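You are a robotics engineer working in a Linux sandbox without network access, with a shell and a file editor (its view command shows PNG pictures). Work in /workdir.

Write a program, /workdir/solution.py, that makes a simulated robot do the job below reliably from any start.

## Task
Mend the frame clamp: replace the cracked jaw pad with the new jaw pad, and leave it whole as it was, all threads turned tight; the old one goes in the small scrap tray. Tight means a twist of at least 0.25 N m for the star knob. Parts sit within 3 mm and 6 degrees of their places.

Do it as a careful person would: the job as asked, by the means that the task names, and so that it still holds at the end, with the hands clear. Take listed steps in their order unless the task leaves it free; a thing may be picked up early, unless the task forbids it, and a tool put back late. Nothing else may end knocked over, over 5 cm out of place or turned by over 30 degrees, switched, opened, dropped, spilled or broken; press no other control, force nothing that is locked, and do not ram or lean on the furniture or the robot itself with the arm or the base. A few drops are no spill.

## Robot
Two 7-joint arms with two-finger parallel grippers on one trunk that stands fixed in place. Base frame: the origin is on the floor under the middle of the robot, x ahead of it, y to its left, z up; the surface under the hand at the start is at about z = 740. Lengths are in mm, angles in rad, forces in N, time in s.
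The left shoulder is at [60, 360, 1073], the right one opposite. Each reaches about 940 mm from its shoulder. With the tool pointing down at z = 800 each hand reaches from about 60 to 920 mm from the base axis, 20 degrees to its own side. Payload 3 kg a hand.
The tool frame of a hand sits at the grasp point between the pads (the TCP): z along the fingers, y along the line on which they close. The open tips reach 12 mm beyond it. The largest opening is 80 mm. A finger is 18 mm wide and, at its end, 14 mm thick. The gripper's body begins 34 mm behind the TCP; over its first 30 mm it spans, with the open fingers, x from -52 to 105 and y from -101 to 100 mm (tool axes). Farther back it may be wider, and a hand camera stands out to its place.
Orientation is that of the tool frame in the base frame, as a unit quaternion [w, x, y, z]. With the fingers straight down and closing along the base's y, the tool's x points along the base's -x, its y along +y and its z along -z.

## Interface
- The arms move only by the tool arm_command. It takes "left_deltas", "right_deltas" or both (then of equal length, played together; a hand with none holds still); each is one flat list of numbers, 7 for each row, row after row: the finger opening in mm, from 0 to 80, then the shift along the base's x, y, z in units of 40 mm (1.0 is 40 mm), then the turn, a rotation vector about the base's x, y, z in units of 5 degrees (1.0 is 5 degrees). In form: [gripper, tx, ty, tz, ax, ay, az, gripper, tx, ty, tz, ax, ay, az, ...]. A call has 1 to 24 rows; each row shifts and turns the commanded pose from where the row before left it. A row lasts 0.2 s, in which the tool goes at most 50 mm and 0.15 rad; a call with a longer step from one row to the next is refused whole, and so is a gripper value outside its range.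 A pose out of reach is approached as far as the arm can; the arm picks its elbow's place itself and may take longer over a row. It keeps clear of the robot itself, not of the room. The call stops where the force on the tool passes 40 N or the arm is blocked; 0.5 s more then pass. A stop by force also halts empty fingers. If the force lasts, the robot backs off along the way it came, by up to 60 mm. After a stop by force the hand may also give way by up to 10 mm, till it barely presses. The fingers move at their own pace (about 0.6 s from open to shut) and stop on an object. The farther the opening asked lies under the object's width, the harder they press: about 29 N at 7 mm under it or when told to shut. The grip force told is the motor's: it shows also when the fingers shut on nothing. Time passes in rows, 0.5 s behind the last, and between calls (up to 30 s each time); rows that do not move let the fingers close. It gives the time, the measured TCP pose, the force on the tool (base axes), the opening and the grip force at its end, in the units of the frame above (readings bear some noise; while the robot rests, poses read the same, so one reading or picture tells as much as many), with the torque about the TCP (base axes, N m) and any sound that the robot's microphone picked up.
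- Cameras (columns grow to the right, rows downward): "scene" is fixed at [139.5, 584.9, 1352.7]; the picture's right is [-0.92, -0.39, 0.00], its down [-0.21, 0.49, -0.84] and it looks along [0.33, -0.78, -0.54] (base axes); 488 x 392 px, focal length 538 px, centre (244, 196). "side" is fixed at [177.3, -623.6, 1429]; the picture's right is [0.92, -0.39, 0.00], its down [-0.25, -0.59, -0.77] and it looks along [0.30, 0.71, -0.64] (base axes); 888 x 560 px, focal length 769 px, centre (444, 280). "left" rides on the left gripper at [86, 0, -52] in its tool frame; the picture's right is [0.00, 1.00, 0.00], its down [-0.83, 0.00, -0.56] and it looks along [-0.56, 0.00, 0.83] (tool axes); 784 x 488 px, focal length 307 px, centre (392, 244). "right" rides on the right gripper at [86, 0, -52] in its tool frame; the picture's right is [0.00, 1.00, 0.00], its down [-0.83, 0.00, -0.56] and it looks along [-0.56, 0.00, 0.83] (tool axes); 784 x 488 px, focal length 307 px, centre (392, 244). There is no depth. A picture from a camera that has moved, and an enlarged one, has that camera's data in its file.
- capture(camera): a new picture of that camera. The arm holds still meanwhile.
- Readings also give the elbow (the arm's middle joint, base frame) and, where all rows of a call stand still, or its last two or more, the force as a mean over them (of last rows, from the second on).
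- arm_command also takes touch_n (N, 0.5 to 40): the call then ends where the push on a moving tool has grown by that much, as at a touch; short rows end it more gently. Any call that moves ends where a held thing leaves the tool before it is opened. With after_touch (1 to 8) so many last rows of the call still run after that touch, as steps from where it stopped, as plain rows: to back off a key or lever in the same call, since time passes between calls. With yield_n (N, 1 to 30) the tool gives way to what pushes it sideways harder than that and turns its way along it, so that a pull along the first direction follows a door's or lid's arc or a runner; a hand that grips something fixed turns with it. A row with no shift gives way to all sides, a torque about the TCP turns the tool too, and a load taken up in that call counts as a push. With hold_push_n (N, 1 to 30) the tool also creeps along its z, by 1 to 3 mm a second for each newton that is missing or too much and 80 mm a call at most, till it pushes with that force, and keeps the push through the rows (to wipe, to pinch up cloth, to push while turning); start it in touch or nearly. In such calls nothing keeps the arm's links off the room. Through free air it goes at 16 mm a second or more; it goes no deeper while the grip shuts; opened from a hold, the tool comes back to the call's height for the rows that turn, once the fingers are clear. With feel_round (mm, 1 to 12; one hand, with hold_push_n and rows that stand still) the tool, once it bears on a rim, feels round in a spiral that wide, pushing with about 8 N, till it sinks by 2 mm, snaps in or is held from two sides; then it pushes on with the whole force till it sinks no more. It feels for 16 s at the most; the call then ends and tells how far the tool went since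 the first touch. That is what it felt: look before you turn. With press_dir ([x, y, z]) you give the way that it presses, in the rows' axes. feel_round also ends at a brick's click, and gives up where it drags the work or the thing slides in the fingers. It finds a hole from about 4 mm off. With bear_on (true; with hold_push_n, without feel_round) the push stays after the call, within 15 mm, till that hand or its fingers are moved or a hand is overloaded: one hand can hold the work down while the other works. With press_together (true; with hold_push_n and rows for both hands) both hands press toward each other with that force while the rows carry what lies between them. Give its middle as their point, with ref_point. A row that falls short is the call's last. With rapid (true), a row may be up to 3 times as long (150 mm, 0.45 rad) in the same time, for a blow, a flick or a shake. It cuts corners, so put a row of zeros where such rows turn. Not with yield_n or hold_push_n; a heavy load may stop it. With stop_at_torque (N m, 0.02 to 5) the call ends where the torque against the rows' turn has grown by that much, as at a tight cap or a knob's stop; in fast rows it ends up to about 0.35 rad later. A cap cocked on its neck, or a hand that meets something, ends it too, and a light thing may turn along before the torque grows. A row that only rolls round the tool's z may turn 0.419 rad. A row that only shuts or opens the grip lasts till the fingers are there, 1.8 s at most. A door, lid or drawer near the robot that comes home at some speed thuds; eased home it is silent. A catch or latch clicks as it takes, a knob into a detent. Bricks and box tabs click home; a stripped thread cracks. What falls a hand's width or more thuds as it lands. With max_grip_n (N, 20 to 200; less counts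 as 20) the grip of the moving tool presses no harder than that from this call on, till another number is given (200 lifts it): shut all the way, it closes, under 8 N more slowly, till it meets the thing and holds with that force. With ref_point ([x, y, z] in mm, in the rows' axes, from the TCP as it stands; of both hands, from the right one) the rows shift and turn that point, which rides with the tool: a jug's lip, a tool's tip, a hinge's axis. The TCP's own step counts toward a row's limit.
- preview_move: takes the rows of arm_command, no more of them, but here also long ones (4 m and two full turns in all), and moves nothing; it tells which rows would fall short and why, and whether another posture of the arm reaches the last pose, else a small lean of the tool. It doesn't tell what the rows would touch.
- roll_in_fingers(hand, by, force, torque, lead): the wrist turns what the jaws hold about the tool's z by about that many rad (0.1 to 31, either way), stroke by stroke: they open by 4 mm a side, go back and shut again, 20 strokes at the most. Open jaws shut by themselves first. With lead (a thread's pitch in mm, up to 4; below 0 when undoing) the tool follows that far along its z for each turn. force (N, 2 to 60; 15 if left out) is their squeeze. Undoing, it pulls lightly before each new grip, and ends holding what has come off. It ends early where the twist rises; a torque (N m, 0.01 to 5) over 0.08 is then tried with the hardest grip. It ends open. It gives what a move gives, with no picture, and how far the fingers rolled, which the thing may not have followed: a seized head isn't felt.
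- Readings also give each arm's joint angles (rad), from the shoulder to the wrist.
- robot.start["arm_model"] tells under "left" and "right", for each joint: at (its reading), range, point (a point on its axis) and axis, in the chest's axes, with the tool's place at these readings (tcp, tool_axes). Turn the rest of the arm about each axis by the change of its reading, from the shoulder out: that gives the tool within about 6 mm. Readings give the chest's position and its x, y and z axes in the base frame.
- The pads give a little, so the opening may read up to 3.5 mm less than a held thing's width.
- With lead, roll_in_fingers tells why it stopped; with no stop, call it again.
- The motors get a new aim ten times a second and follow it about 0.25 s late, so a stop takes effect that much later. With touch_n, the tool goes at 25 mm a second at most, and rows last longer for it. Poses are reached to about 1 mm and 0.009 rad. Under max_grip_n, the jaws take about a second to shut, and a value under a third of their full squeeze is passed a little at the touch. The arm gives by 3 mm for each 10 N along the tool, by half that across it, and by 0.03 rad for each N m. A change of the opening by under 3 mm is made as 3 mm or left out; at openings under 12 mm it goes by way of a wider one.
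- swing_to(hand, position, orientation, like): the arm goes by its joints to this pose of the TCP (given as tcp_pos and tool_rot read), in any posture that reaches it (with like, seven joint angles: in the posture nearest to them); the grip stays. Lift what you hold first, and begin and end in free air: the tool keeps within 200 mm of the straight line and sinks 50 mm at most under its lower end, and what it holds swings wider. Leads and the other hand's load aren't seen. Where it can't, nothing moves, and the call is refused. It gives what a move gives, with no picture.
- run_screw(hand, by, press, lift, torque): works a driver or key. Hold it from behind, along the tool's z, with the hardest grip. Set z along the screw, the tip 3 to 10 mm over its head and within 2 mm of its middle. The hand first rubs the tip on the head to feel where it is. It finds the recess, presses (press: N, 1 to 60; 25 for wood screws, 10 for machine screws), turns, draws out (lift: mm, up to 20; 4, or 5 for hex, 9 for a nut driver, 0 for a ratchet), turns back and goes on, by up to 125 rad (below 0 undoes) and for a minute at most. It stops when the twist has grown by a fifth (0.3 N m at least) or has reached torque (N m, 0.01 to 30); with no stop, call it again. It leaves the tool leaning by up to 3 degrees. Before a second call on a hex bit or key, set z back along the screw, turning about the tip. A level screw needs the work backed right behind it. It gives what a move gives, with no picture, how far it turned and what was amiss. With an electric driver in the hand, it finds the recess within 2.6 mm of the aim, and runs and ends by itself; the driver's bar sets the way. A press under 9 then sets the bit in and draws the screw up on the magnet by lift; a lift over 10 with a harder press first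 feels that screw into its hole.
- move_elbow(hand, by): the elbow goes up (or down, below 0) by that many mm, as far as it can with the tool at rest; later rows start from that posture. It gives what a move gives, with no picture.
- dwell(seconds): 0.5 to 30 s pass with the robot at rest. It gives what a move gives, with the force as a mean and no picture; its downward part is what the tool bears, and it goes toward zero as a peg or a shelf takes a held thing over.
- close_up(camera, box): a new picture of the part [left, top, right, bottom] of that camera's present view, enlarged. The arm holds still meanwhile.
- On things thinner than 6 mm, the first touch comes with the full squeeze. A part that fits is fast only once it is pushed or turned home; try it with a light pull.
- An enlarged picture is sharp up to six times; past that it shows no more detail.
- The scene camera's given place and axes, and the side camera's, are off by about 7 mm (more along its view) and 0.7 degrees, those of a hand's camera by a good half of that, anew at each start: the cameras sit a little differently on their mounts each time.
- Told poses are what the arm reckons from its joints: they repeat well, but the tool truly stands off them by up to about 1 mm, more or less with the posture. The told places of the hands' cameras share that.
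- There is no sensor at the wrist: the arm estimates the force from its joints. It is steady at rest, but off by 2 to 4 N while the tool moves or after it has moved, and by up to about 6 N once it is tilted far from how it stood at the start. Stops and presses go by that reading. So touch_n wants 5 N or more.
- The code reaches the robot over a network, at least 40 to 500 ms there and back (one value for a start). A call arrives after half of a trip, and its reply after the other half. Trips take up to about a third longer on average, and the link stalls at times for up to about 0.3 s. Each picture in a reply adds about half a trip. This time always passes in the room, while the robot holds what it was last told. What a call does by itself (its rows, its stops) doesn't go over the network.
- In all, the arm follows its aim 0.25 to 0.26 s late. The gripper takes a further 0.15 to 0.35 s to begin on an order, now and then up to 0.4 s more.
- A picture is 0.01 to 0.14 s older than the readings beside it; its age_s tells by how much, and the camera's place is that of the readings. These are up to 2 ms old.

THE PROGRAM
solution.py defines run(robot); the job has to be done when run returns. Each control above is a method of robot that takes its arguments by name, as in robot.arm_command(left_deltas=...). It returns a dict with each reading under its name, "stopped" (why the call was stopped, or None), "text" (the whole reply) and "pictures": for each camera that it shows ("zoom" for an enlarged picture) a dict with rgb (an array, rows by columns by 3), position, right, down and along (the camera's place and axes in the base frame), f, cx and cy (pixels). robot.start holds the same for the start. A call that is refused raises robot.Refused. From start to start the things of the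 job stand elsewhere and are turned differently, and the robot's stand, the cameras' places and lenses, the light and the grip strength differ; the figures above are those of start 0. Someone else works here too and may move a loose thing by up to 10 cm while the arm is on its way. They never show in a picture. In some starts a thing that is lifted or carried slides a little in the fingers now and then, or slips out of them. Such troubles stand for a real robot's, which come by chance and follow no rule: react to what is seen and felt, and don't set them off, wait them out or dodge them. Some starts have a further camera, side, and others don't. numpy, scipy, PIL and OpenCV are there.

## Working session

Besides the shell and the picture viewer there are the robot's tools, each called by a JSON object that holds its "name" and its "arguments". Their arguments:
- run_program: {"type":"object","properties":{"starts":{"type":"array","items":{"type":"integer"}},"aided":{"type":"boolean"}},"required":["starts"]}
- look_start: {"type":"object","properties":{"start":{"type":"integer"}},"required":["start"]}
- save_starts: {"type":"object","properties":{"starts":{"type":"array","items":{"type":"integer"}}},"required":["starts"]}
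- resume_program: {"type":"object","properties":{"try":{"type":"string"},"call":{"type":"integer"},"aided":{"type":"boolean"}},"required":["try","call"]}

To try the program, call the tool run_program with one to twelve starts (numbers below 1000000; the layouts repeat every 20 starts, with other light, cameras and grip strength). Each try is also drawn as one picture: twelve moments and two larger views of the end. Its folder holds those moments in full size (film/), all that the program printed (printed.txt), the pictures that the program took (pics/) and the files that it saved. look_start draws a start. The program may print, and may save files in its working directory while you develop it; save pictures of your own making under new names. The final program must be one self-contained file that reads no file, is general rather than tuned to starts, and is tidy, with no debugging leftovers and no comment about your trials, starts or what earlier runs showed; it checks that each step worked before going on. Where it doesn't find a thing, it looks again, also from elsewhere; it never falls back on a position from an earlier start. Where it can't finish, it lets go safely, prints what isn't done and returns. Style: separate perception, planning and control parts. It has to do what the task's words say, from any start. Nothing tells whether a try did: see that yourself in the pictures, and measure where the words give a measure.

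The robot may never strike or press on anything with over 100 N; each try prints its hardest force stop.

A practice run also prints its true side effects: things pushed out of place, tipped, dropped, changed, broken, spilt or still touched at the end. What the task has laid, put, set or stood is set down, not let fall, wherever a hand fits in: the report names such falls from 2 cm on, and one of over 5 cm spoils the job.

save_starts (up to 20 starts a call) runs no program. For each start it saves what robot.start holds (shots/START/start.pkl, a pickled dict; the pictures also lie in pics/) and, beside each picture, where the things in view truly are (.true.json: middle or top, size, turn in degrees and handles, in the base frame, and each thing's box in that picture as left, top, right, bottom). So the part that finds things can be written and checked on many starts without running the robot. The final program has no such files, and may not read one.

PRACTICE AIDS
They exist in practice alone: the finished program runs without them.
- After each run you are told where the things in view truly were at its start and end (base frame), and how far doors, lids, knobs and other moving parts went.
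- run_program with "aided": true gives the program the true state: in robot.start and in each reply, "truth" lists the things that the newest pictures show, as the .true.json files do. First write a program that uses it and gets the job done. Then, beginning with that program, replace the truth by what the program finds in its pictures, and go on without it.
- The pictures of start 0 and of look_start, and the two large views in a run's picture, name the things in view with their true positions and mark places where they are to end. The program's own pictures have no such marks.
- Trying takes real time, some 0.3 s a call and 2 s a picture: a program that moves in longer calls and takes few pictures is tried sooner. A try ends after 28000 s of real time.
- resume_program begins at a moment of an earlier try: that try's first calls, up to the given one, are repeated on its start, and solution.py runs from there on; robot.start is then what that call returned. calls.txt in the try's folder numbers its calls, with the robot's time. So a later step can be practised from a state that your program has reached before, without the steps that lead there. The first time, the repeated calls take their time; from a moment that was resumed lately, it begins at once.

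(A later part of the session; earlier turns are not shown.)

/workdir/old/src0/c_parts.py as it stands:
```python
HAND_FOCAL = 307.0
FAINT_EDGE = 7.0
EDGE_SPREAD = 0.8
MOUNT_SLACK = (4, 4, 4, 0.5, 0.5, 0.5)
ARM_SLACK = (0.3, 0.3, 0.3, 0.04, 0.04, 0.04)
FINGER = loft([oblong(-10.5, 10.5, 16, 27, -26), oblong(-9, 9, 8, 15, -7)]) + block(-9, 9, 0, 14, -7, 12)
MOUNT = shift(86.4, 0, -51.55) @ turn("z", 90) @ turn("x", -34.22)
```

```bash
cd /workdir; cat src/e_scene.py src/c_parts.py
```

```text
# Each colour as a test on a pixel's tints less those of the board's wood.
COLOURS = {
    "green": lambda light, warm, yellow: warm < -0.42,
    "red": lambda light, warm, yellow: (warm > 0.3) & (yellow < 0.05),
    "brass": lambda light, warm, yellow: (yellow > 0.3) & (warm > -0.15),
    "brown": lambda light, warm, yellow: (light < -0.4) & (abs(warm - 0.05) < 0.25) & (abs(yellow) < 0.2),
    "black": lambda light, warm, yellow: (light < -0.15) & (yellow < -0.12) & (abs(warm + 0.15) < 0.25),
    "wood": lambda light, warm, yellow: (abs(warm + yellow) < 0.2) & (abs(warm - yellow) < 0.2),
}

FLAT_SLACK = (2, 2, 0.1, 0.05, 0.05, 3)
LOOSE_SLACK = (2, 2, 0.5, 2, 2, 3)
BASE_SLACK = (0.5, 0.5, 0.05, 0.02, 0.02, 0.5)
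HELD_SLACK = (3, 0.5, 3, 1, 8, 1.5)
GOOD_SUPPORT, SURE_SUPPORT, GOOD_LIKENESS = 0.45, 0.68, 0.25

CELL = 2.0
GRID_CORNER, GRID_SIZE = np.array([150.0, -700.0]), (450, 700)


def cells(points):
    """The column and row of points on the grid that covers the bench."""
    index = np.round((np.asarray(points)[..., :2] - GRID_CORNER) / CELL).astype(np.int32)
    return np.clip(index, 0, np.array(GRID_SIZE) - 1)


def on_grid(grid, points):
    index = cells(points)
    return grid[index[..., 1], index[..., 0]]


def grid_points(z):
    x, y = np.meshgrid(*(GRID_CORNER[i] + CELL * np.arange(GRID_SIZE[i]) for i in (0, 1)))
    return np.stack([x, y, np.full(x.shape, z)], 2)


def grown(mask, radius):
    disc = cv2.getStructuringElement(cv2.MORPH_ELLIPSE, (2 * int(abs(radius)) + 1,) * 2)
    return (cv2.dilate if radius > 0 else cv2.erode)(mask.astype(np.uint8), disc).astype(bool)


def colour_mask(view, colour):
    return COLOURS[colour](*np.moveaxis(view.tints - view.camera.wood, 2, 0))


def patches(view, mask, z):
    """The patches of a mask as (place at height z, area in square mm)."""
    _, _, stats, centres = cv2.connectedComponentsWithStats(grown(grown(mask, -1), 2).astype(np.uint8))
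    places = [view.on_level(centre, z) for centre in centres[1:]]
    return [(place, size / view.scale_at(place) ** 2) for place, size in zip(places, stats[1:, 4])]


class Part(Body):
    """A loose thing. Its pose is None while it isn't known where it is."""

    def __init__(self, name, design, colour):
        super().__init__(design.shape)
        self.name, self.design, self.colour = name, design, colour


class Scene:
    """What is believed of the bench, and how pictures put that right."""

    def __init__(self):
        self.base = Body(LOWER_JAW)
        self.old_pad = Part("cracked jaw pad", PAD, "brown")
        self.new_pad = Part("new jaw pad", PAD, "green")
        self.jaw = Part("upper jaw", UPPER_JAW, "black")
        self.washer = Part("thrust washer", WASHER, "brass")
        self.knob = Part("star knob", KNOB, "green")
        self.tray = Part("scrap tray", TRAY, "red")
        self.parts = [self.old_pad, self.new_pad, self.jaw, self.washer, self.knob]
        self.level = 745.0
        self.bare = np.zeros(GRID_SIZE[::-1], bool)
        self.board = self.bare.copy()

    def bodies(self, without=None):
        return [body for body in (self.base, self.tray, *self.parts)
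                if body.pose is not None and body is not without]

    def seat(self, part):
        return self.base.pose @ part.design.seat

    def assume_whole(self, pose):
        """Takes the clamp to stand there, put together with its old pad."""
        self.base.pose, self.level = pose, pose[2, 3]
        for part in (self.old_pad, self.jaw, self.washer, self.knob):
            part.pose = self.seat(part)

    def clamp_outline(self):
        """The whole clamp as one shape, with the knob taken as round."""
        knob = turned([(22.5, 12), (22.5, 27)], count=20).placed(KNOB.seat)
        return LOWER_JAW + UPPER_JAW.shape.placed(UPPER_JAW.seat) + knob

    def spot_clamp(self, view):
        """Looks for the clamp under each green patch of a wide view. Tells whether it is there."""
        clamp = Body(self.clamp_outline())
        shifts = lattice(np.arange(-12, 13, 2), np.arange(-12, 13, 2), [0])
        maps, results = view.edge_maps(4), [(0.0, None)]
        for place, area in patches(view, colour_mask(view, "green"), self.level + 100):
            if 700 < area < 4500:
                poses = [shift(*place[:2], self.level) @ spin for spin in spins(5)]
                results.append(sweep(view, clamp, poses, shifts, maps)[0])
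        score, pose = max(results, key=lambda result: result[0])
        if score > 0.3:
            self.assume_whole(pose)
        return score > 0.3

    def measure_clamp(self, views, gauges):
        """Fits the whole clamp, the board's level and the camera's mount to views from all round."""
        clamp = Body(self.clamp_outline(), self.base.pose)
        shifts = lattice(np.arange(-24, 25, 1.5), np.arange(-24, 25, 1.5), [0])
        poses = [clamp.pose @ turn("z", angle) for angle in (-4, -2, 0, 2, 4)]
        found = [sweep(view, clamp, poses, shifts, view.edge_maps(2 * view.scale_at(clamp.middle)))[0][1]
                 for view in views]
        eyes, mark = np.array([view.pose()[:3, 3] for view in views]), (0, 0, 70)
        point = meeting_point(eyes, unit(np.array([apply(pose, mark) for pose in found]) - eyes))
        clamp.pose = shift(*(point - apply(found[0], mark))) @ found[0]
        fit(views, {clamp: (3, 3, 3, 0.01, 0.01, 3)}, reaches=(3, 2, 1.5), gauges=gauges)
        self.assume_whole(clamp.pose)
        self.knob.pose = sweep(views[0], self.knob, [self.knob.pose @ spin for spin in spins(4)[:18]],
                               np.zeros((1, 3)), views[0].edge_maps(4))[0][1]
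        slacks = {body: (1, 1, 0.4, 0.01, 0.01, 2) for body in (self.base, self.jaw, self.knob)}
        supports = fit(views, slacks, self.bodies(), reaches=(1.5, 1.2, 0.9, 0.6), gauges=gauges)
        self.level = float(np.mean([self.base.pose[2, 3], self.jaw.pose[2, 3] - UPPER_JAW.seat[2, 3],
                                    self.knob.pose[2, 3] - KNOB.seat[2, 3]]))
        self.base.pose = at_height(self.base.pose, self.level)
        self.old_pad.pose, self.washer.pose = self.seat(self.old_pad), self.seat(self.washer)
        return min(supports.values()) > GOOD_SUPPORT

    def learn_wood(self, view):
        """Takes the board's tints from beside the clamp in a wide view."""
        beside = lattice(np.arange(-120, 121, 5), [-90, -75, -60, 60, 75, 90], [0])
        pixels = view.project(apply(self.base.pose, beside))
        u, v = pixels[view.shows(pixels)].round().astype(int).T
        clear = ~view.silhouette(self.bodies() + view.fingers)[v, u]
        if clear.sum() > 50:
            view.camera.wood = np.median(view.tints[v[clear], u[clear]], axis=0)

    def map_board(self, view):
        """Notes the board's outline from a wide view, and where it shows plain wood."""
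        pixels = view.project(grid_points(self.level)).astype(np.float32)
        wood, plain = (cv2.remap(mask.astype(np.uint8), pixels, None, cv2.INTER_NEAREST) > 0
                       for mask in (colour_mask(view, "wood"), view.slopes[3] < 0.85))
        _, labels = cv2.connectedComponents(grown(wood, -3).astype(np.uint8))
        near = on_grid(labels, apply(self.base.pose, ring(110, 0)))
        if near.any():
            wood = grown(labels == np.bincount(near[near > 0]).argmax(), 3)
            self.bare = wood & plain
            box = cv2.boxPoints(cv2.minAreaRect(cv2.findNonZero((wood | self.board).astype(np.uint8))))
            self.board = cv2.fillConvexPoly(np.zeros(wood.shape, np.uint8), box.round().astype(np.int32), 1) > 0

    def floor_under(self, point):
        """The height of the board, the tray's floor or the bench at a point."""
        if self.tray.pose is not None and np.all(np.abs(apply(inverse(self.tray.pose), point)[:2]) < (52, 42)):
            return self.tray.pose[2, 3] + TRAY_FLOOR
        return self.level if on_grid(self.board, point) else self.level - BOARD_THICKNESS

    def likely_places(self, view, part):
        """Where a view shows the part's colour with nothing known to account for it."""
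        alike = [body for body in self.bodies(part) if getattr(body, "colour", "black") == part.colour]
        mask = colour_mask(view, part.colour) & ~grown(view.silhouette(alike + view.fingers), 2)
        size = np.sort(np.ptp(part.shape.points, axis=0))
        near_board = grown(self.board, 110 / CELL)
        found = [(abs(np.log(area / (size[1] * size[2]))), place)
                 for place, area in patches(view, mask, self.level + size[0] / 2)
                 if 0.2 * size[0] * size[1] < area < 4 * size[1] * size[2] and on_grid(near_board, place)]
        return [place for _, place in sorted(found, key=lambda item: item[0])]

    def likeness(self, view, part):
        """How much of what the view should show of a part has its colour."""
        eye = view.pose(part.in_hand)[:3, 3]
        nearer = [body for body in self.bodies(part) if body.in_hand or not part.in_hand and
                  np.linalg.norm(body.middle - eye) < np.linalg.norm(part.middle - eye)]
        shown = view.silhouette([part]) & ~view.silhouette(nearer + view.fingers)
        return float(colour_mask(view, part.colour)[shown].sum() / max(shown.sum(), 30))

    def recognise(self, view, part, place):
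        """Tries the part lying in each of its ways near a place. Tells whether one fits."""
        width = np.ptp(part.shape.points, axis=0).max() / 5 + 4
        shifts = lattice(np.arange(-width, width, 1.5), np.arange(-width, width, 1.5), [0])
        maps, others = view.edge_maps(2 * view.scale_at(place)), self.bodies(part)
        best, chosen = 0.0, None
        for rest in part.design.rests:
            middle, low = apply(rest, part.shape.middle), apply(rest, part.shape.points)[:, 2].min()
            centre = view.on_level(view.project(place), self.floor_under(place) + middle[2] - low)
            poses = [shift(*centre) @ spin @ shift(*-middle) @ rest for spin in spins(10)]
            for _, pose in sweep(view, part, poses, shifts, maps, others)[:3]:
                part.pose = pose
                found = fit([view], {part: FLAT_SLACK}, others)[part]
                evidence = (found - 0.35) * visible_edges(view, part, others)[2].sum()
                if evidence > best and found > GOOD_SUPPORT and self.likeness(view, part) > GOOD_LIKENESS:
                    best, chosen = evidence, part.pose
        part.pose = chosen
        return chosen is not None

    def confirm(self, view, part, slack=FLAT_SLACK):
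        """Fits a part that should be about where it is believed to be. Tells whether it is."""
        believed, others = part.pose, self.bodies(part)
        found = fit([view], {part: slack}, others)[part]
        if found < SURE_SUPPORT:
            first = part.pose
            poses = [about(apply(believed, part.shape.middle), turn("z", angle)) @ believed
                     for angle in (0, -5, 5, -10, 10)]
            shifts = lattice(np.arange(-9, 10), np.arange(-9, 10), [0])
            part.pose = sweep(view, part, poses, shifts, view.edge_maps(1.5 * view.scale_at(part.middle)),
                              others)[0][1]
            again = fit([view], {part: slack}, others)[part]
            found, part.pose = max((found, first), (again, part.pose), key=lambda item: item[0])
        if found < GOOD_SUPPORT or self.likeness(view, part) < GOOD_LIKENESS:
            part.pose = None
        return part.pose is not None

    def refit_clamp(self, view):
        """Follows the small play of the lower jaw in its cradle; what sits on it goes along."""
        before = self.base.pose
        riders = [part for part in self.parts if self.is_seated(part) or part is self.knob and self.on_stud()]
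        found = fit([view], {self.base: BASE_SLACK}, self.bodies(), reaches=(1.8, 1.2, 0.8, 0.6))[self.base]
        if found < 0.4:
            self.base.pose = before
        for part in riders:
            part.pose = self.base.pose @ inverse(before) @ part.pose
        return found

    def fit_held(self, view, part, pinch):
        """Fits a part between the fingers, where it may have slid or swung. Gives its pose, or None."""
        squeeze = min(1.0, view.opening / pinch.width) if part.design is PAD else 1.0
        scale = np.eye(4)
        scale[:3, :3] += (squeeze - 1) * np.outer(pinch.axis, pinch.axis)
        held = Body(part.shape.placed(about(pinch.middle, scale)), part.pose, True)
        found = fit([view], {held: HELD_SLACK})[held]
        if found < SURE_SUPPORT:
            first = held.pose
            poses = [turn("y", angle) @ part.pose for angle in np.arange(-30, 31, 3)]
            shifts = lattice(np.arange(-14, 15), [0], np.arange(-14, 15))
            results = [(found, first)]
            for _, pose in sweep(view, held, poses, shifts, view.edge_maps(1.2 * view.scale_at(held.middle, True)))[:3]:
                held.pose = pose
                results.append((fit([view], {held: HELD_SLACK})[held], held.pose))
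            found, held.pose = max(results, key=lambda item: item[0])
        return held.pose if found > GOOD_SUPPORT else None

    def lies_free(self, part):
        return part.pose is not None and not part.in_hand

    def is_seated(self, part):
        if not self.lies_free(part):
            return False
        off = inverse(self.seat(part)) @ part.pose
        miss = apply(off, part.shape.middle) - part.shape.middle
        twist = min(twist_between(off, twin) for twin in part.design.twins)
        if part is self.washer:
            twist = min(lean(off), 180 - lean(off))
        return np.hypot(*miss[:2]) < 2.5 and abs(miss[2]) < 2.2 and twist < 4.5

    def knob_rise(self):
        return self.knob.pose[2, 3] - self.seat(self.knob)[2, 3]

    def on_stud(self):
        return (self.lies_free(self.knob) and gap_xy(self.knob.pose, self.base.pose) < 4
                and -5 < self.knob_rise() < THREAD_LENGTH + 2 and lean(self.knob.pose) < 8)

    def on_clamp(self, part):
        if not self.lies_free(part):
            return False
        x, y, z = apply(inverse(self.base.pose), part.points).T
        return bool(np.any((x > -50) & (x < 78) & (abs(y) < 23) & (z > 18)))

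    def is_scrapped(self):
        pad = self.old_pad
        return (self.lies_free(pad) and self.tray.pose is not None
                and np.all(np.abs(apply(inverse(self.tray.pose), pad.points)[:, :2]) < (56, 46))
                and pad.points[:, 2].min() < self.tray.pose[2, 3] + TRAY_FLOOR + 4)


def alignment(direction, wanted):
    """The least turn that takes one direction to another."""
    axis = unit(np.cross(direction, wanted))
    return nudge([0, 0, 0, *(axis * np.radians(angle_between(direction, wanted)))])


def centred(pose, pinch):
    """Where a part at this pose in the tool frame ends when the fingers shut on it."""
    middle, axis = apply(pose, pinch.middle), pose[:3, :3] @ pinch.axis
    return shift(y=-middle[1]) @ about(middle, alignment(axis, np.array([0, np.sign(axis[1]), 0]))) @ pose


def sight_error(view, part, seen):
    """How far a fit of a held part is off along the line of sight, judged by its known height."""
    middle = apply(seen, part.shape.middle)
    ray = middle - view.pose(True)[:3, 3]
    up = view.tool[2, :3]
    return ray * np.clip(dot(middle - part.middle, up) / dot(ray, up), -0.03, 0.03)


def settled(part, z):
    """A part's pose made level, if it is nearly so, with its origin at height z."""
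    up = part.pose[:3, 2] * np.sign(part.pose[2, 2])
    if angle_between(up, np.array([0.0, 0.0, 1.0])) > 4.5:
        return part.pose
    return at_height(about(part.middle, alignment(up, np.array([0.0, 0.0, 1.0]))) @ part.pose, z)


# The hand, in its tool frame.

DOWN = turn("y", 180)
MOUNT = shift(86.4, 0, -51.55) @ turn("z", 90) @ turn("x", -34.22)
HAND_FOCAL, HAND_PICTURE = 307.0, np.array([784.0, 488.0])
TIP = 12.4
FINGER = (loft([oblong(-10.5, 10.5, 16, 27, -26), oblong(-9, 9, 8, 15, -7)])
          + block(-9, 9, 0, 14, -7, 12))


def finger_marks(opening):
    """The edges of the finger pads that the hand's camera sees best."""
    flank, back = (1, 0, 0), (0, 0, -1)
    lines = [(flank, (9.04, 9.23, -4.4), (9.04, 9.23, 7.6)),
             (flank, (9.04, 1.5, 9.61), (9.04, 8.2, 9.61)),
             (flank, (9.04, 2.0, -5.38), (9.04, 7.7, -5.38)),
             (back, (-8.47, 1.5, -5.38), (-8.47, 7.1, -5.38)),
             (back, (-7.5, 8.08, -5.38), (8.0, 8.08, -5.38))]
    return joined([marking([(x, side * (opening / 2 + y), z) for x, y, z in ends], normal)
                   for side in (1, -1) for normal, *ends in lines])


def hand_underside(opening, shut_to):
    """Points on the hand that may meet something, while the fingers go between two openings."""
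    across = np.linspace(-9, 9, 7)
    finger = np.concatenate(
        [lattice(across, np.linspace(shut_to / 2 + 2, opening / 2 + 14, 9), [TIP]),
         lattice([-9, 9], np.linspace(shut_to / 2 + 2, opening / 2 + 14, 5), [-6, 0, 6])]
        + [lattice(across * 1.2, [opening / 2 + y], [z]) for y, z in ((17, -9), (22, -17), (27, -25))])
    return np.concatenate([finger, finger * (1, -1, 1),
                           lattice(np.linspace(-32, 32, 11), np.linspace(-102, 102, 31), [-32, -62]),
                           lattice(np.linspace(38, 105, 11), np.linspace(-30, 30, 10), [-32, -62]),
                           lattice(np.linspace(-52, -38, 3), np.linspace(-70, 70, 21), [-41, -62])])


# The kit. A shape's origin is under its middle or its bolt hole; x runs from the stud to the pad.

PITCH = 1.25
STUD_TOP = 86.0
THREAD_LENGTH = 7.5
TRAY_FLOOR = 4.0
BOARD_THICKNESS = 9.0

Pinch = namedtuple("Pinch", "middle axis width rise spare")
Pinch.__doc__ = """A way to grip: the fingers close along `axis` on `middle`.

The grasp point lies `rise` behind the middle, and may lie `spare` farther back.
"""
Design = namedtuple("Design", "shape seat lead_in pinches rests twins")
Design.__doc__ = """What is known of a part.

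`seat` is its pose on the lower jaw, which guides it over the last `lead_in` mm;
`rests` are the turns in which it can lie still; `twins` turn it into itself.
"""


def spins(step):
    return [turn("z", angle) for angle in np.arange(0, 360, step)]


def lower_jaw_shape():
    outer, inner = (24.0, 78.0, -24.7, 24.7), (27.6, 74.4, -20.9, 20.9)
    return joined([
        block(-48.9, 77.6, -25, 25, 0, 20, 2.5).without_edges(lambda x, y, z: z < 9),
        loft([oblong(*outer, 20), oblong(*outer, 29.55), oblong(*inner, 29.55),
              oblong(*inner, 20), oblong(*outer, 20)], 0.8, caps=False),
        turned([(12.5, 20), (12.5, 52)], count=24),
        turned([(4, 52), (4, STUD_TOP - 3), (3.14, STUD_TOP)], count=16),
        turned([(9.54, 20), (9.54, 52)], -33.9, count=24),
        turned([(4.46, 52), (4.46, 65), (3.14, 68)], -33.9, count=16),
        turned([(12.93, -125), (12.93, -50)], count=24).placed(shift(z=23.85) @ turn("y", 90))])


def tray_design():
    rings = [oblong(-55 + inset, 55 - inset, -44.3 + inset, 44.3 - inset, z, 10 - inset)
             for inset, z in ((2, 0), (0, 28), (2.2, 28), (3.3, TRAY_FLOOR))]
    return Design(loft(rings, 1.7), None, None, [], [np.eye(4)], spins(180))


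def pad_design():
    groove = [(13.65 * u, 27.3 - 3.05 * (1 - u * u)) for u in np.linspace(1, -1, 9)]
    profile = [(-21.95, 0), (21.95, 0), (21.95, 30), (13.65, 30), *groove, (-13.65, 30), (-21.95, 30)]
    shape = loft([[(x, z, y) for x, z in profile] for y in (-19.95, 19.95)], 0.8).placed(turn("x", 90))
    pinches = [Pinch((0, 0, 15), (0, 1, 0), 39.9, 10, 4), Pinch((0, 0, 15), (1, 0, 0), 43.9, 10, 8)]
    rests = [np.eye(4), turn("x", 90), turn("y", 90), turn("x", 180)]
    return Design(shape, shift(51, 0, 20), 9.6, pinches, rests, spins(180))


def upper_jaw_design():
    arch = [(51 + 14.1 * u, 5.9 * (1 - u * u)) for u in np.linspace(-1, 1, 11)]
    body = block(-50, 77.85, -21.95, 21.95, 0, 18, corner=8.1)
    shape = joined(
        [body.without_edges(lambda x, y, z: (z < 1) & (abs(x - 51) < 14.5))]
        + [marking(ring(radius, z, x, 20), (0, 0, z - 9), True)
           for x, radius in ((0, 4.67), (-34, 5.16)) for z in (0, 18)]
        + [marking([(x, side * 21.95, z) for x, z in arch], (0, side, 0)) for side in (1, -1)])
    pinches = [Pinch((14, 0, 9), (0, 1, 0), 43.9, 5, 5), Pinch((14, 0, 9), (0, 0, 1), 18, 8, 8)]
    rests = [np.eye(4), turn("x", 90), turn("x", -90), turn("x", 180)]
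    return Design(shape, shift(z=52), STUD_TOP - 52, pinches, rests, [np.eye(4)])


def washer_design():
    shape = turned([(14.9, 0), (14.9, 6), (5.24, 6), (5.24, 0), (14.9, 0)], caps=False, radius=0.5)
    pinches = [Pinch((0, 0, 3), spin[:3, 0], 29.8, 10.5, 1.5) for spin in spins(15)[:12]]
    pinches.append(Pinch((0, 0, 3), (0, 0, 1), 6, 6, 6))
    twins = spins(15) + [spin @ about((0, 0, 3), turn("x", 180)) for spin in spins(15)]
    return Design(shape, shift(z=70), STUD_TOP - 70, pinches, [np.eye(4), turn("x", 90)], twins)


def knob_design():
    angle = np.linspace(0, 2 * np.pi, 60, endpoint=False)
    star = (22.5 + 2.5 * np.cos(5 * angle)) * np.array([np.cos(angle), np.sin(angle)])
    rings = [np.column_stack([scale * star.T, np.full(60, z)])
             for scale, z in ((0.5, 11.9), (0.92, 12), (1, 15), (1, 24.9), (0.88, 28))]
    shape = loft(rings, sharp_from=45) + turned([(10.9, 0), (10.9, 11.9)])
    pinches = [Pinch(apply(spin, (2, 0, 20)), spin[:3, 0], 45.9, -2, 10) for spin in spins(72)]
    rests = [np.eye(4), turn("x", 180), turn("y", -47), turn("y", -90)]
    return Design(shape, shift(z=76), STUD_TOP - 76, pinches, rests, spins(72))


LOWER_JAW, CRADLE, TRAY = lower_jaw_shape(), block(-56, 85, -33, 33, 0, 9), tray_design()
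PAD, UPPER_JAW, WASHER, KNOB = pad_design(), upper_jaw_design(), washer_design(), knob_design()
```

{"name": "run_program", "arguments": {"starts": [1,2,4,10], "aided": true}}

```text
start 1: the program ran to its end; ended at 310 s after 193 calls; force stops 0; side effects: none; picture: runs/012_start1/film.png
truly, at the start (base frame, mm): new jaw pad middle [392.0, 4.0, 764.0], turned 26.0 degrees; clamp upper jaw middle [490.0, -17.0, 810.0], turned -90.0 degrees; thrust washer middle [490.0, -31.0, 822.0], turned -90.0 degrees; star knob middle [489.0, -31.0, 839.0], turned -90.0 degrees; cracked jaw pad middle [490.0, 20.0, 784.0], turned -90.0 degrees; clamp scrap top [520.0, -235.0, 753.0], turned -90.0 degrees; frame clamp leaflet middle [743.0, 68.0, 873.0], turned -95.0 degrees; small scrap tray middle [520.0, -235.0, 763.0], turned -90.0 degrees; folded green t-shirt middle [674.0, -544.0, 769.0], turned -89.0 degrees; folded green t-shirt middle [691.0, -539.0, 749.0], turned -91.0 degrees; clamp lower jaw middle [490.0, -53.0, 792.0], turned -90.0 degrees; green crew t-shirt middle [644.0, 509.0, 797.0], its own corners (two of the hem, then the upper outer ends) [[552.0, 545.0, 746.0], [591.0, 515.0, 745.0], [536.0, 420.0, 754.0], [555.0, 480.0, 745.0]], the middle of its top edge [682.0, 504.0, 841.0], 11% lying open; frame clamp kit board middle [445.0, -30.0, 751.0], turned -90.0 degrees
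truly, at the end (base frame, mm): new jaw pad middle [489.0, 21.0, 784.0], turned 90.0 degrees; clamp upper jaw middle [490.0, -17.0, 810.0], turned -90.0 degrees; thrust washer middle [490.0, -32.0, 822.0], turned -89.0 degrees; star knob middle [400.0, -243.0, 763.0], turned 99.0 degrees; cracked jaw pad middle [522.0, -233.0, 768.0], turned -134.0 degrees; clamp scrap top [520.0, -235.0, 753.0], turned -90.0 degrees; green crew t-shirt middle [644.0, 509.0, 797.0], its own corners (two of the hem, then the upper outer ends) [[552.0, 545.0, 746.0], [591.0, 515.0, 745.0], [536.0, 420.0, 754.0], [555.0, 480.0, 745.0]], the middle of its top edge [682.0, 504.0, 841.0], 11% lying open; shirt basket middle [640.0, 510.0, 762.0], turned 90.0 degrees; folded green t-shirt middle [674.0, -544.0, 769.0], turned -89.0 degrees; folded green t-shirt middle [691.0, -539.0, 749.0], turned -91.0 degrees; small scrap tray middle [520.0, -235.0, 763.0], turned -90.0 degrees
Not finished: no hand can take the star knob where it lies.

start 2: the program ran to its end; ended at 229 s after 118 calls; force stops 0; side effects: none; picture: runs/012_start2/film.png
truly, at the start (base frame, mm): new jaw pad middle [497.0, 148.0, 764.0], turned 159.0 degrees; clamp upper jaw middle [590.0, -67.0, 810.0], turned -90.0 degrees; thrust washer middle [590.0, -81.0, 822.0], turned -90.0 degrees; star knob middle [589.0, -81.0, 839.0], turned -90.0 degrees; cracked jaw pad middle [590.0, -30.0, 784.0], turned -90.0 degrees; clamp scrap top [620.0, -285.0, 753.0], turned -90.0 degrees; small scrap tray middle [620.0, -285.0, 763.0], turned -90.0 degrees; clamp lower jaw middle [590.0, -103.0, 792.0], turned -90.0 degrees; frame clamp kit board middle [545.0, -80.0, 751.0], turned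 -90.0 degrees; green crew t-shirt middle [744.0, 459.0, 797.0], its own corners (two of the hem, then the upper outer ends) [[652.0, 495.0, 746.0], [691.0, 465.0, 745.0], [636.0, 370.0, 754.0], [655.0, 430.0, 745.0]], the middle of its top edge [782.0, 454.0, 841.0], 11% lying open
truly, at the end (base frame, mm): new jaw pad middle [497.0, 148.0, 764.0], turned 159.0 degrees; clamp upper jaw middle [591.0, -66.0, 810.0], turned -90.0 degrees; thrust washer middle [591.0, -81.0, 822.0], turned -90.0 degrees; star knob middle [501.0, -43.0, 763.0], turned -49.0 degrees; cracked jaw pad middle [590.0, -29.0, 784.0], turned -90.0 degrees; clamp scrap top [620.0, -285.0, 753.0], turned -90.0 degrees
Not finished: the thrust washer was not found.

start 4: the program ran to its end; ended at 172 s after 109 calls; force stops 0; side effects: none; picture: runs/012_start4/film.png
truly, at the start (base frame, mm): new jaw pad middle [475.0, 110.0, 764.0], turned 75.0 degrees; clamp upper jaw middle [540.0, 133.0, 810.0], turned -90.0 degrees; thrust washer middle [540.0, 119.0, 822.0], turned -90.0 degrees; star knob middle [538.0, 119.0, 839.0], turned -90.0 degrees; cracked jaw pad middle [540.0, 170.0, 784.0], turned -90.0 degrees; clamp scrap top [570.0, -85.0, 753.0], turned -90.0 degrees; small scrap tray middle [570.0, -85.0, 763.0], turned -90.0 degrees; clamp lower jaw middle [540.0, 97.0, 792.0], turned -90.0 degrees; frame clamp kit board middle [495.0, 120.0, 751.0], turned -90.0 degrees; frame clamp leaflet middle [813.0, 40.0, 873.0], turned -91.0 degrees
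truly, at the end (base frame, mm): new jaw pad middle [473.0, 113.0, 764.0], turned 75.0 degrees; clamp upper jaw middle [534.0, 137.0, 814.0], turned -93.0 degrees; thrust washer middle [529.0, 122.0, 825.0], turned -89.0 degrees; star knob middle [481.0, 42.0, 763.0], turned -169.0 degrees; cracked jaw pad middle [536.0, 173.0, 788.0], turned -90.0 degrees; clamp scrap top [569.0, -82.0, 753.0], turned -90.0 degrees; green crew t-shirt middle [694.0, 659.0, 797.0], its own corners (two of the hem, then the upper outer ends) [[602.0, 695.0, 746.0], [641.0, 665.0, 745.0], [586.0, 570.0, 754.0], [605.0, 630.0, 745.0]], the middle of its top edge [732.0, 654.0, 841.0], 11% lying open
Trying again: the left hand was stopped on its way.
Not finished: the thrust washer was not found.

start 10: the program ran to its end; ended at 398 s after 257 calls; force stops 0; side effects: none; picture: runs/012_start10/film.png
truly, at the start (base frame, mm): new jaw pad middle [567.0, -7.0, 764.0], turned -36.0 degrees; clamp upper jaw middle [640.0, 33.0, 810.0], turned -90.0 degrees; thrust washer middle [640.0, 19.0, 822.0], turned -90.0 degrees; star knob middle [639.0, 19.0, 839.0], turned -90.0 degrees; cracked jaw pad middle [640.0, 70.0, 784.0], turned -90.0 degrees; clamp scrap top [670.0, -185.0, 753.0], turned -90.0 degrees; small scrap tray middle [670.0, -185.0, 763.0], turned -90.0 degrees; frame clamp kit board middle [595.0, 20.0, 751.0], turned -90.0 degrees; clamp lower jaw middle [640.0, -3.0, 792.0], turned -90.0 degrees; folded green t-shirt middle [824.0, -494.0, 769.0], turned -89.0 degrees
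truly, at the end (base frame, mm): new jaw pad middle [641.0, 69.0, 784.0], turned -90.0 degrees; clamp upper jaw middle [640.0, 32.0, 810.0], turned -90.0 degrees; thrust washer middle [640.0, 17.0, 822.0], turned -95.0 degrees; star knob middle [640.0, 17.0, 839.0], turned 14.0 degrees; cracked jaw pad middle [668.0, -181.0, 768.0], turned -45.0 degrees; clamp scrap top [670.0, -185.0, 753.0], turned -90.0 degrees
The clamp is mended and the cracked pad is in the scrap tray.
```

```bash
cd /workdir; cat runs/012_start10/log.txt | cut -c1-260
```

```text
[25]   clamp True [0.66, 0.87, 0.9, 0.91] [639.9   19.74 747.58] 90.08
[25] == search new jaw pad (after call 17)
[33]   v9 recognise new jaw pad at [567.4   -7.83 762.58] True [567.28  -7.18 762.59] yaw -35.9 lean 0.0 | true-est [-0.28  0.18  1.41] yaw -36.0 tilt 0 cpu 1.3
[33] == search scrap tray (after call 20)
[36]   v11 recognise scrap tray at [ 670.94 -189.97  761.58] True [ 670.31 -183.81  761.58] yaw 90.5 lean 0.0 | true-est [-0.31 -1.19  1.42] yaw -90.0 tilt 0 cpu 2.3
[36] == unscrew (after call 23)
[45]   v12 base 0.75 [640.41  19.63 747.58] 90.08
[45]   v12 confirm star knob True sup [0.86] like 0.97 [639.81  20.65 837.58] yaw 108.2 lean 0.0 | true-est [-0.81 -1.65  1.42] yaw -90.0 tilt 0
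[49]   lower to [639.72  17.18 841.58] yaw -198 tilt 0.0 short -0.28 off [0.57 0.67] F [-0.8  0.  -0.4]
[59]   v13 confirm star knob True sup [0.96] like 0.94 [642.46  19.74 838.51] yaw 12.0 lean 0.0 | true-est [-1.46  1.26  1.49] yaw 174.0 tilt 0
[69]   v14 confirm star knob True sup [0.96] like 0.93 [640.9   17.65 839.38] yaw -95.0 lean 0.0 | true-est [1.1  1.35 1.62] yaw 67.0 tilt 0
[79]   v15 confirm star knob True sup [0.96] like 0.94 [639.58  20.09 840.26] yaw 156.3 lean 0.0 | true-est [ 0.42 -1.09  1.74] yaw -42.0 tilt 0
[89]   v16 confirm star knob True sup [0.96] like 0.93 [642.15  20.66 841.13] yaw 48.7 lean 0.0 | true-est [-2.15  0.34  0.87] yaw -149.0 tilt 0
[98]   v17 confirm star knob True sup [0.97] like 0.94 [642.34  17.78 842.  ] yaw -60.1 lean 0.0 | true-est [-0.34  2.22  1.  ] yaw 102.0 tilt 0
[106]   free False z 847.9 F [-4.3  0.5 -1.8]
[111]   v18 confirm star knob True sup [0.96] like 0.92 [639.84  19.02 842.87] yaw -168.4 lean 0.0 | true-est [ 1.16 -1.02  1.13] yaw -6.0 tilt 0
[118]   free False z 849.0 F [-5.3  0.7 -1.6]
[122]   v19 confirm star knob True sup [0.96] like 0.94 [641.42  21.27 843.75] yaw 83.3 lean 0.0 | true-est [-2.42 -0.27  1.25] yaw -115.0 tilt 0
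[130]   free False z 850.0 F [-2.2 -0.7 -1.6]
[134]   v20 confirm star knob True sup [0.96] like 0.93 [641.99  18.81 844.63] yaw -24.9 lean 0.0 | true-est [-0.99  2.19  1.37] yaw 137.0 tilt 0
[140]   free True z 854.3 F [-0.5  0.3 -0.9]
[141]   v21 held star knob sup [0.94] w 45.6 change [0.72 0.09 0.06] rot [ 0.2  -0.07 -0.02] [638.89  17.72 848.95] yaw -132.7 lean 0.2 | true-est [2.11 0.28 1.05] yaw 29.0 tilt 0
[142] == put star knob board (after call 88)
[146]   v22 held star knob sup [0.92] w 45.6 change [-0.13  0.01  0.2 ] rot [-0.3  -0.18  0.01] [549.42  80.72 804.22] yaw 150.2 lean 0.7 | true-est [ 1.58 -1.72  0.78] yaw -48.0 tilt 1
[150]    c92 {'touch_n': 7.0} p=[551.7, 81.5, 767.6] w=45.6 F=[0.0, 0.9, 0.2] T=[-0.21, -0.08, -0.03] stop=stopped in row 14 (left hand): the force on the tool changed by as much as was asked; the commanded pose now l left joints allow a turn about the tool's 
[150]   lower to [551.55  80.81 766.52] yaw -12 tilt 0.1 short 0.62 off [0.47 0.37] F [0.  0.9 0.2]
[152]   v23 confirm star knob True sup [0.93] like 0.93 [550.09  80.39 761.66] yaw 149.7 lean 0.3 | true-est [ 0.91 -2.39  1.34] yaw -48.0 tilt 0
[152] == take thrust washer board (after call 95)
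[152]   grip left [640.41  19.63 831.18] yaw -90 tilt 0 open 46 cpu 0.3
[156]   v24 base 0.77 [640.05  19.49 747.58] 90.25
[156]   v24 confirm thrust washer True sup [0.95] like 0.51 [640.27  19.51 820.59] yaw 90.3 lean 0.0 | true-est [-0.27 -0.51  1.41] yaw -90.0 tilt 0
[156]   grip left [640.27  19.51 831.18] yaw -90 tilt 0 open 46 cpu 0.3
[161]   lower to [640.27  19.51 831.18] yaw -90 tilt 0.0 short -0.35 off [ 0.34 -0.96] F [-0.3  2.  -0.8]
[162]   v25 held thrust washer sup [0.8] w 28.4 change [0.65 0.1  0.31] rot [-0.05 -1.37 -0.  ] [639.8   20.16 820.28] yaw 90.4 lean 1.4 | true-est [ 0.2  -0.16  1.72] yaw -94.0 tilt 0
[164] == put thrust washer board (after call 102)
[166]   v26 held thrust washer sup [0.97] w 28.4 change [ 0.31  0.05 -0.32] rot [ 0.01  1.61 -0.  ] [ 570.16 -100.82  792.39] yaw 90.0 lean 1.5 | true-est [-0.16 -1.18  0.61] yaw -94.0 tilt 1
[170]    c106 {'touch_n': 7.0} p=[569.5, -101.7, 761.2] w=28.4 F=[-0.6, 0.7, -1.4] T=[-0.21, -0.12, -0.03] stop=stopped in row 13 (left hand): the force on the tool changed by as much as was asked; the commanded pose now l left joints allow a turn about the to
[170]   lower to [ 569.89 -101.56  759.89] yaw -90 tilt 0.3 short 0.82 off [-0.18 -0.23] F [-0.6  0.7 -1.4]
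[173]   v27 confirm thrust washer True sup [0.93] like 0.98 [ 569.79 -100.96  750.61] yaw 90.0 lean 0.2 | true-est [ 0.21 -1.04  1.39] yaw -95.0 tilt 0
[173] == take upper jaw board (after call 109)
[173]   grip left [639.95  33.37 813.78] yaw -90 tilt 0 open 60 cpu 0.1
[175]   v28 base 0.68 [639.92  19.14 747.58] 89.86
[175]   v28 confirm upper jaw True sup [0.67] like 0.96 [642.16  34.32 808.78] yaw 86.6 lean 0.0 | true-est [-0.16 -0.32  1.22] yaw -94.0 tilt 2
[175]   grip left [642.16  34.39 813.78] yaw -93 tilt 0 open 60 cpu 0.1
[181]   lower to [642.16  34.39 813.78] yaw -93 tilt 0.0 short 0.76 off [-0.31  0.16] F [-0.8  0.3  1.2]
[182]   v29 held upper jaw sup [0.85] w 43.7 change [-0.29  0.    0.23] rot [ 0.33 -1.91  0.08] [641.83  34.04 808.55] yaw 86.7 lean 1.9 | true-est [ 0.17 -0.04  1.45] yaw -93.0 tilt 2
[184] == put upper jaw board (after call 116)
[187]   v30 held upper jaw sup [0.55] w 43.5 change [-0.37  0.01  6.3 ] rot [-0.23  0.25 -0.09] [629.85 200.04 792.51] yaw 90.1 lean 0.4 | true-est [ 0.15 -0.04  1.49] yaw -90.0 tilt 1
[192]    c120 {'touch_n': 7.0} p=[629.8, 199.1, 769.4] w=43.5 F=[-1.0, 1.8, -1.1] T=[-0.34, -0.04, -0.01] stop=stopped in row 15 (left hand): the force on the tool changed by as much as was asked; the commanded pose now l left joints allow a turn about the too
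[192]   lower to [629.89 199.39 768.3 ] yaw -90 tilt 1.7 short 0.58 off [ 0.17 -0.18] F [-1.   1.8 -1.1]
[194]   v31 confirm upper jaw True sup [0.87] like 0.96 [630.05 199.14 756.81] yaw 90.1 lean 0.3 | true-est [-0.05 -0.14  1.19] yaw -90.0 tilt 0
[194] == take cracked jaw pad tray (after call 123)
[194]   grip left [640.05  71.87 792.43] yaw -90 tilt 10 open 56 cpu 0.1
[196]   v32 base 0.68 [639.67  19.68 747.58] 89.64
[196]   v32 confirm cracked jaw pad True sup [0.86] like 0.96 [640.09  70.72 782.59] yaw 89.6 lean 0.0 | true-est [-0.09  0.28  1.41] yaw -90.0 tilt 0
[196]   grip left [640.1   72.45 792.44] yaw -90 tilt 10 open 56 cpu 0.1
[202]   lower to [640.1   72.45 792.44] yaw -90 tilt 10.0 short 0.75 off [ 0.25 -0.23] F [-0.1  0.4  0. ]
[203]   v33 held cracked jaw pad sup [0.75] w 38.4 change [ 0.44 -0.05 -0.3 ] rot [ 0.09 -0.23 -0.09] [640.15  71.2  782.81] yaw 89.4 lean 0.2 | true-est [-0.15 -0.2   1.19] yaw -91.0 tilt 0
[205] == put cracked jaw pad tray (after call 130)
[207]   v34 held cracked jaw pad sup [0.75] w 38.4 change [-0.52 -0.    0.16] rot [ 0.1  -0.06 -0.09] [ 670.27 -184.08  831.68] yaw 135.4 lean 0.1 | true-est [-0.27  0.08  1.32] yaw -45.0 tilt 0
[207]   v34 confirm scrap tray True sup [0.48] like 0.99 [ 670.79 -183.93  761.61] yaw 90.1 lean 0.0 | true-est [-0.79 -1.07  1.39] yaw -90.0 tilt 0
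[212]    c134 {'touch_n': 7.0} p=[668.7, -182.0, 779.4] w=38.4 F=[0.5, 0.0, 1.6] T=[0.03, 0.06, -0.05] stop=stopped in row 14 (left hand): the force on the tool changed by as much as was asked; the commanded pose now l left joints allow a turn about the tool's
[212]   lower to [ 668.8 -181.9  776.9] yaw -45 tilt 9.4 short 1.97 off [0.08 0.17] F [0.5 0.  1.6]
[214]   v35 confirm cracked jaw pad True sup [0.87] like 0.84 [ 667.82 -180.72  766.56] yaw 134.9 lean 0.9 | true-est [ 0.18 -0.28  1.44] yaw -45.0 tilt 0
[214] == take new jaw pad seat (after call 137)
[214]   grip left [564.51  -5.17 771.99] yaw -36 tilt 20 open 56 cpu 0.1
[217]   v36 confirm new jaw pad True sup [0.84] like 0.95 [566.99  -6.8  762.58] yaw -36.1 lean 0.0 | true-est [ 0.01 -0.2   1.42] yaw -36.0 tilt 0
[217]   grip left [564.23  -4.78 771.97] yaw -36 tilt 20 open 56 cpu 0.1
[222]   lower to [564.23  -4.78 771.97] yaw -36 tilt 20.0 short 0.25 off [ 0.28 -0.44] F [-0.9  1.1  0.7]
[223]   v37 held new jaw pad sup [0.83] w 38.5 change [ 0.08 -0.    0.35] rot [ 0.07 -0.26 -0.13] [566.62  -7.39 762.22] yaw -35.8 lean 0.3 | true-est [0.38 0.39 1.78] yaw -36.0 tilt 0
[224] == put new jaw pad seat (after call 144)
[226]   v38 held new jaw pad sup [0.88] w 38.5 change [-1.58 -0.08  0.9 ] rot [ 0.24 -0.34  0.09] [640.21  69.27 847.22] yaw -90.3 lean 0.3 | true-est [-0.21  0.73  1.78] yaw -90.0 tilt 0
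[226]   v38 base 0.65 [639.81  20.3  747.58] 89.58
[226] == insert new jaw pad (after call 146)
[228]   v39 held new jaw pad sup [0.93] w 38.5 change [-0.59  0.03  0.69] rot [-0.2   0.55  0.02] [640.41  70.26 797.29] yaw -90.3 lean 0.8 | true-est [0.59 0.74 1.71] yaw -90.0 tilt 1
[232]    c150 {'touch_n': 7.0} p=[640.7, 73.9, 793.1] w=38.5 F=[-0.1, 1.6, -0.4] T=[-0.17, 0.08, -0.28] stop=stopped in row 13 (left hand): the force on the tool changed by as much as was asked; the commanded pose now l left joints allow a turn about the tool'
[232]   lower to [640.2   73.98 791.78] yaw -90 tilt 19.9 short 0.58 off [0.57 0.21] F [-0.1  1.6 -0.4]
[235]   v40 base 0.67 [639.67  19.4  747.59] 89.51
[235]   v40 confirm new jaw pad True sup [0.89] like 0.91 [640.57  70.63 782.42] yaw -90.2 lean 0.4 | true-est [0.43 0.37 1.58] yaw -90.0 tilt 0
[235] == take upper jaw seat (after call 153)
[235]   grip left [630.05 199.21 761.58] yaw -90 tilt 0 open 60 cpu 0.0
[236]   v41 confirm upper jaw True sup [0.88] like 0.95 [629.88 199.13 756.64] yaw 90.1 lean 0.0 | true-est [ 0.12 -0.13  1.36] yaw -90.0 tilt 0
[236]   grip left [629.88 199.2  761.64] yaw -90 tilt 0 open 60 cpu 0.0
[241]   lower to [629.88 199.2  761.64] yaw -90 tilt 0.0 short 0.60 off [-0.21 -0.17] F [-0.1  0.6 -0.2]
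[242]   v42 held upper jaw sup [0.86] w 43.7 change [ 0.2  -0.01 -0.15] rot [ 0.26 -0.16  0.12] [629.57 199.33 756.79] yaw 90.1 lean 0.2 | true-est [ 0.43 -0.33  1.21] yaw -90.0 tilt 0
[244] == put upper jaw seat (after call 160)
[245]   v43 held upper jaw sup [0.9] w 43.7 change [ 0.2   0.03 -0.05] rot [-0.06 -0.02 -0.02] [640.17  34.17 874.13] yaw 89.4 lean 0.2 | true-est [-0.17 -0.17  1.87] yaw -91.0 tilt 0
[245]   v43 base 0.68 [639.4   19.86 747.59] 89.68
[245] == insert upper jaw (after call 162)
[247]   v44 held upper jaw sup [0.92] w 43.7 change [ 0.21  0.   -0.15] rot [-0.06  0.02  0.  ] [639.12  33.74 849.29] yaw 89.8 lean 0.4 | true-est [-0.12 -0.74  1.71] yaw -90.0 tilt 1
[255]    c167 {'touch_n': 7.0} p=[639.7, 33.8, 815.1] w=43.7 F=[-0.2, 0.0, 0.7] T=[-0.12, -0.07, -0.11] stop=stopped in row 3 (left hand): the force on the tool changed by as much as was asked; the commanded pose now li left joints allow a turn about the tool'
[255]   lower to [639.45  34.19 814.58] yaw -90 tilt 0.5 short -0.18 off [0.35 0.02] F [-0.2  0.   0.7]
[257]   v45 base 0.77 [639.71  19.16 747.59] 89.70
[257]   v45 confirm upper jaw True sup [0.92] like 0.95 [639.88  34.54 808.77] yaw 89.7 lean 2.0 | true-est [ 0.12 -0.54  1.23] yaw -90.0 tilt 2
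[257] == take thrust washer seat (after call 170)
[257]   grip left [ 569.79 -100.96  761.08] yaw -90 tilt 0 open 46 cpu 0.1
[259]   v46 confirm thrust washer True sup [0.92] like 0.98 [ 569.68 -101.18  750.58] yaw 90.1 lean 0.0 | true-est [ 0.32 -0.82  1.42] yaw -95.0 tilt 0
[259]   grip left [ 569.68 -101.18  761.08] yaw -90 tilt 0 open 46 cpu 0.1
[264]   lower to [ 569.68 -101.18  761.08] yaw -90 tilt 0.0 short 0.05 off [ 0.23 -0.68] F [0.7 0.6 0.3]
[265]   v47 held thrust washer sup [0.94] w 28.4 change [ 0.94  0.2  -0.6 ] rot [-0.11  0.63  0.  ] [ 570.2  -100.24  751.18] yaw 89.9 lean 0.6 | true-est [-0.2  -1.76  0.82] yaw -94.0 tilt 0
[266] == put thrust washer seat (after call 177)
[268]   v48 held thrust washer sup [0.93] w 28.4 change [ 0.34  0.04 -0.27] rot [-0.27 -0.6  -0.  ] [639.71  20.05 885.86] yaw 89.6 lean 0.6 | true-est [ 0.29 -1.05  1.14] yaw -95.0 tilt 1
[268]   v48 base 0.54 [639.78  19.58 747.58] 89.75
[268] == insert thrust washer (after call 179)
[269]   v49 held thrust washer sup [0.96] w 28.4 change [ 1.08  0.   -0.84] rot [-0.09  0.36  0.  ] [640.18  20.8  843.45] yaw 89.6 lean 0.3 | true-est [-0.18 -1.8   1.55] yaw -95.0 tilt 0
[275]    c183 {'touch_n': 7.0} p=[640.0, 18.4, 831.6] w=28.4 F=[0.3, -0.7, -0.4] T=[0.02, -0.09, 0.08] stop=stopped in row 17 (left hand): the force on the tool changed by as much as was asked; the commanded pose now l left joints allow a turn about the tool's
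[275]   lower to [639.66  19.11 831.24] yaw -90 tilt 0.5 short -0.32 off [ 0.49 -0.18] F [ 0.3 -0.7 -0.4]
[277]   v50 base 0.90 [639.74  19.6  747.59] 89.80
[277]   v50 confirm thrust washer True sup [0.94] like 0.51 [640.01  19.39 820.68] yaw 89.7 lean 0.5 | true-est [-0.01 -0.39  1.32] yaw -95.0 tilt 0
[277] == take star knob seat (after call 186)
[277]   grip left [551.95  81.51 765.58] yaw -12 tilt 0 open 62 cpu 0.1
[280]   v51 confirm star knob True sup [0.91] like 0.93 [550.1  80.1 761.6] yaw 149.6 lean 0.0 | true-est [ 0.9 -2.1  1.4] yaw -48.0 tilt 0
[280]   grip left [551.95  81.22 765.6 ] yaw -12 tilt 0 open 62 cpu 0.1
[285]   lower to [551.95  81.22 765.6 ] yaw -12 tilt 0.0 short 0.69 off [ 0.52 -0.04] F [0.1 0.1 0.4]
[286]   v52 held star knob sup [0.93] w 45.8 change [ 0.47  0.04 -0.26] rot [ 0.24 -0.15 -0.12] [549.55  79.83 761.85] yaw 149.6 lean 0.2 | true-est [ 1.45 -1.83  1.15] yaw -48.0 tilt 0
[287] == put star knob seat (after call 193)
[289]   v53 held star knob sup [0.92] w 45.6 change [0.01 0.02 0.45] rot [-0.77 -0.05 -0.16] [639.01  22.2  910.41] yaw 113.9 lean 0.8 | true-est [-0.01 -2.2   1.59] yaw -84.0 tilt 1
[289]   v53 base 0.80 [639.7   19.73 747.59] 89.70
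[289] == insert star knob (after call 195)
[293]   v54 held star knob sup [0.94] w 45.6 change [ 0.57  0.17 -0.41] rot [-0.21  0.06 -0.01] [637.93  15.71 854.64] yaw -136.3 lean 0.3 | true-est [2.07 0.29 1.36] yaw 26.0 tilt 1
[297]    c199 {'touch_n': 7.0} p=[638.5, 20.9, 850.3] w=45.6 F=[1.1, 0.7, 1.0] T=[-0.18, 0.02, -0.06] stop=stopped in row 10 (left hand): the force on the tool changed by as much as was asked; the commanded pose now l left joints allow a turn about the tool's 
[297]   lower to [637.93  20.39 849.98] yaw 62 tilt 0.7 short -0.32 off [0.52 0.79] F [1.1 0.7 1. ]
[297] == start_thread (after call 199)
[302]    c201 {'stop_at_torque': 0.45} p=[638.7, 18.0, 849.3] w=45.6 F=[-3.0, 3.5, 3.3] T=[-0.09, -0.07, -0.16] stop=None left joints allow a turn about the tool's z of: [1.047, -5.76]
[305]   free False z 848.7 F [-2.8  1.7  0.5]
[306] == tighten (after call 205)
[309]   v55 confirm star knob True sup [0.94] like 0.93 [640.73  17.64 844.14] yaw -52.3 lean 0.0 | true-est [1.27 2.36 0.86] yaw 110.0 tilt 0
[314]    c210 {'stop_at_torque': 0.45} p=[642.1, 19.6, 846.4] w=45.9 F=[1.5, 0.5, 0.5] T=[0.1, -0.21, -0.19] stop=None left joints allow a turn about the tool's z of: [0.873, -5.76]
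[319]   v56 confirm star knob True sup [0.95] like 0.93 [640.25  19.95 843.27] yaw 56.6 lean 0.0 | true-est [-1.25  0.05  1.73] yaw -141.0 tilt 0
[324]    c216 {'stop_at_torque': 0.45} p=[639.2, 16.7, 846.4] w=45.8 F=[0.0, 3.7, 0.5] T=[-0.06, -0.23, -0.06] stop=None left joints allow a turn about the tool's z of: [1.047, -5.76]
[328]   v57 confirm star knob True sup [0.95] like 0.90 [637.7   18.76 842.4 ] yaw 163.5 lean 0.0 | true-est [ 1.3  -0.76  1.6 ] yaw -35.0 tilt 0
[333]    c222 {'stop_at_torque': 0.45} p=[641.3, 19.8, 845.8] w=45.8 F=[2.3, -1.3, 1.4] T=[0.23, -0.09, -0.19] stop=None left joints allow a turn about the tool's z of: [0.873, -5.76]
[338]   v58 confirm star knob True sup [0.95] like 0.94 [639.17  16.86 841.53] yaw -88.9 lean 0.0 | true-est [1.83 1.14 1.47] yaw 73.0 tilt 0
[343]    c228 {'stop_at_torque': 0.45} p=[639.1, 16.9, 844.6] w=45.8 F=[1.3, 0.9, 0.4] T=[0.05, -0.11, -0.22] stop=None left joints allow a turn about the tool's z of: [1.047, -5.76]
[347]   v59 confirm star knob True sup [0.95] like 0.91 [640.88  18.72 840.67] yaw 19.3 lean 0.0 | true-est [-0.88  1.28  1.33] yaw -179.0 tilt 0
[352]    c234 {'stop_at_torque': 0.45} p=[641.5, 19.5, 843.7] w=45.8 F=[1.4, 1.0, 0.6] T=[-0.28, -0.18, -0.13] stop=None left joints allow a turn about the tool's z of: [0.873, -5.76]
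[356]   v60 confirm star knob True sup [0.94] like 0.93 [638.38  19.72 839.8 ] yaw 127.6 lean 0.0 | true-est [ 0.62 -1.72  1.2 ] yaw -70.0 tilt 0
[362]    c240 {'stop_at_torque': 0.45} p=[638.8, 17.0, 842.1] w=45.8 F=[-0.3, -0.7, -0.4] T=[-0.08, 0.01, -0.15] stop=None left joints allow a turn about the tool's z of: [1.047, -5.76]
[366]   v61 confirm star knob True sup [0.95] like 0.90 [638.48  16.86 838.93] yaw -124.7 lean 0.0 | true-est [2.52 1.14 1.07] yaw 37.0 tilt 0
[374]    c246 {'stop_at_torque': 0.45} p=[637.7, 19.6, 841.9] w=45.9 F=[0.8, 0.1, 1.0] T=[0.16, -0.01, -0.2] stop=None left joints allow a turn about the tool's z of: [2.793, -3.84]
[379]    c247 {'stop_at_torque': 0.45} p=[640.8, 20.1, 841.6] w=45.9 F=[0.7, 0.6, 0.1] T=[-0.21, -0.12, -0.13] stop=None left joints allow a turn about the tool's z of: [0.873, -5.76]
[384]   v62 confirm star knob True sup [0.94] like 0.94 [640.86  17.67 838.06] yaw -16.4 lean 0.0 | true-est [0.14 2.33 0.94] yaw 146.0 tilt 0
[391]    c253 {'stop_at_torque': 0.45} p=[641.2, 19.0, 842.5] w=45.6 F=[-1.7, 0.8, -0.4] T=[-0.31, -0.15, -0.38] stop=stopped in row 23 (left hand): the torque grew by the amount asked; the commanded pose is now the measured one left joints allow a turn about 
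[394]   v63 base 0.80 [639.54  19.57 747.59] 89.91
[394]   v63 confirm star knob True sup [0.9] like 0.95 [638.26  17.89 837.59] yaw -148.3 lean 0.5 | true-est [ 1.74 -0.89  1.41] yaw 14.0 tilt 0
The clamp is mended and the cracked pad is in the scrap tray.
[394] == finish (after call 256)
```

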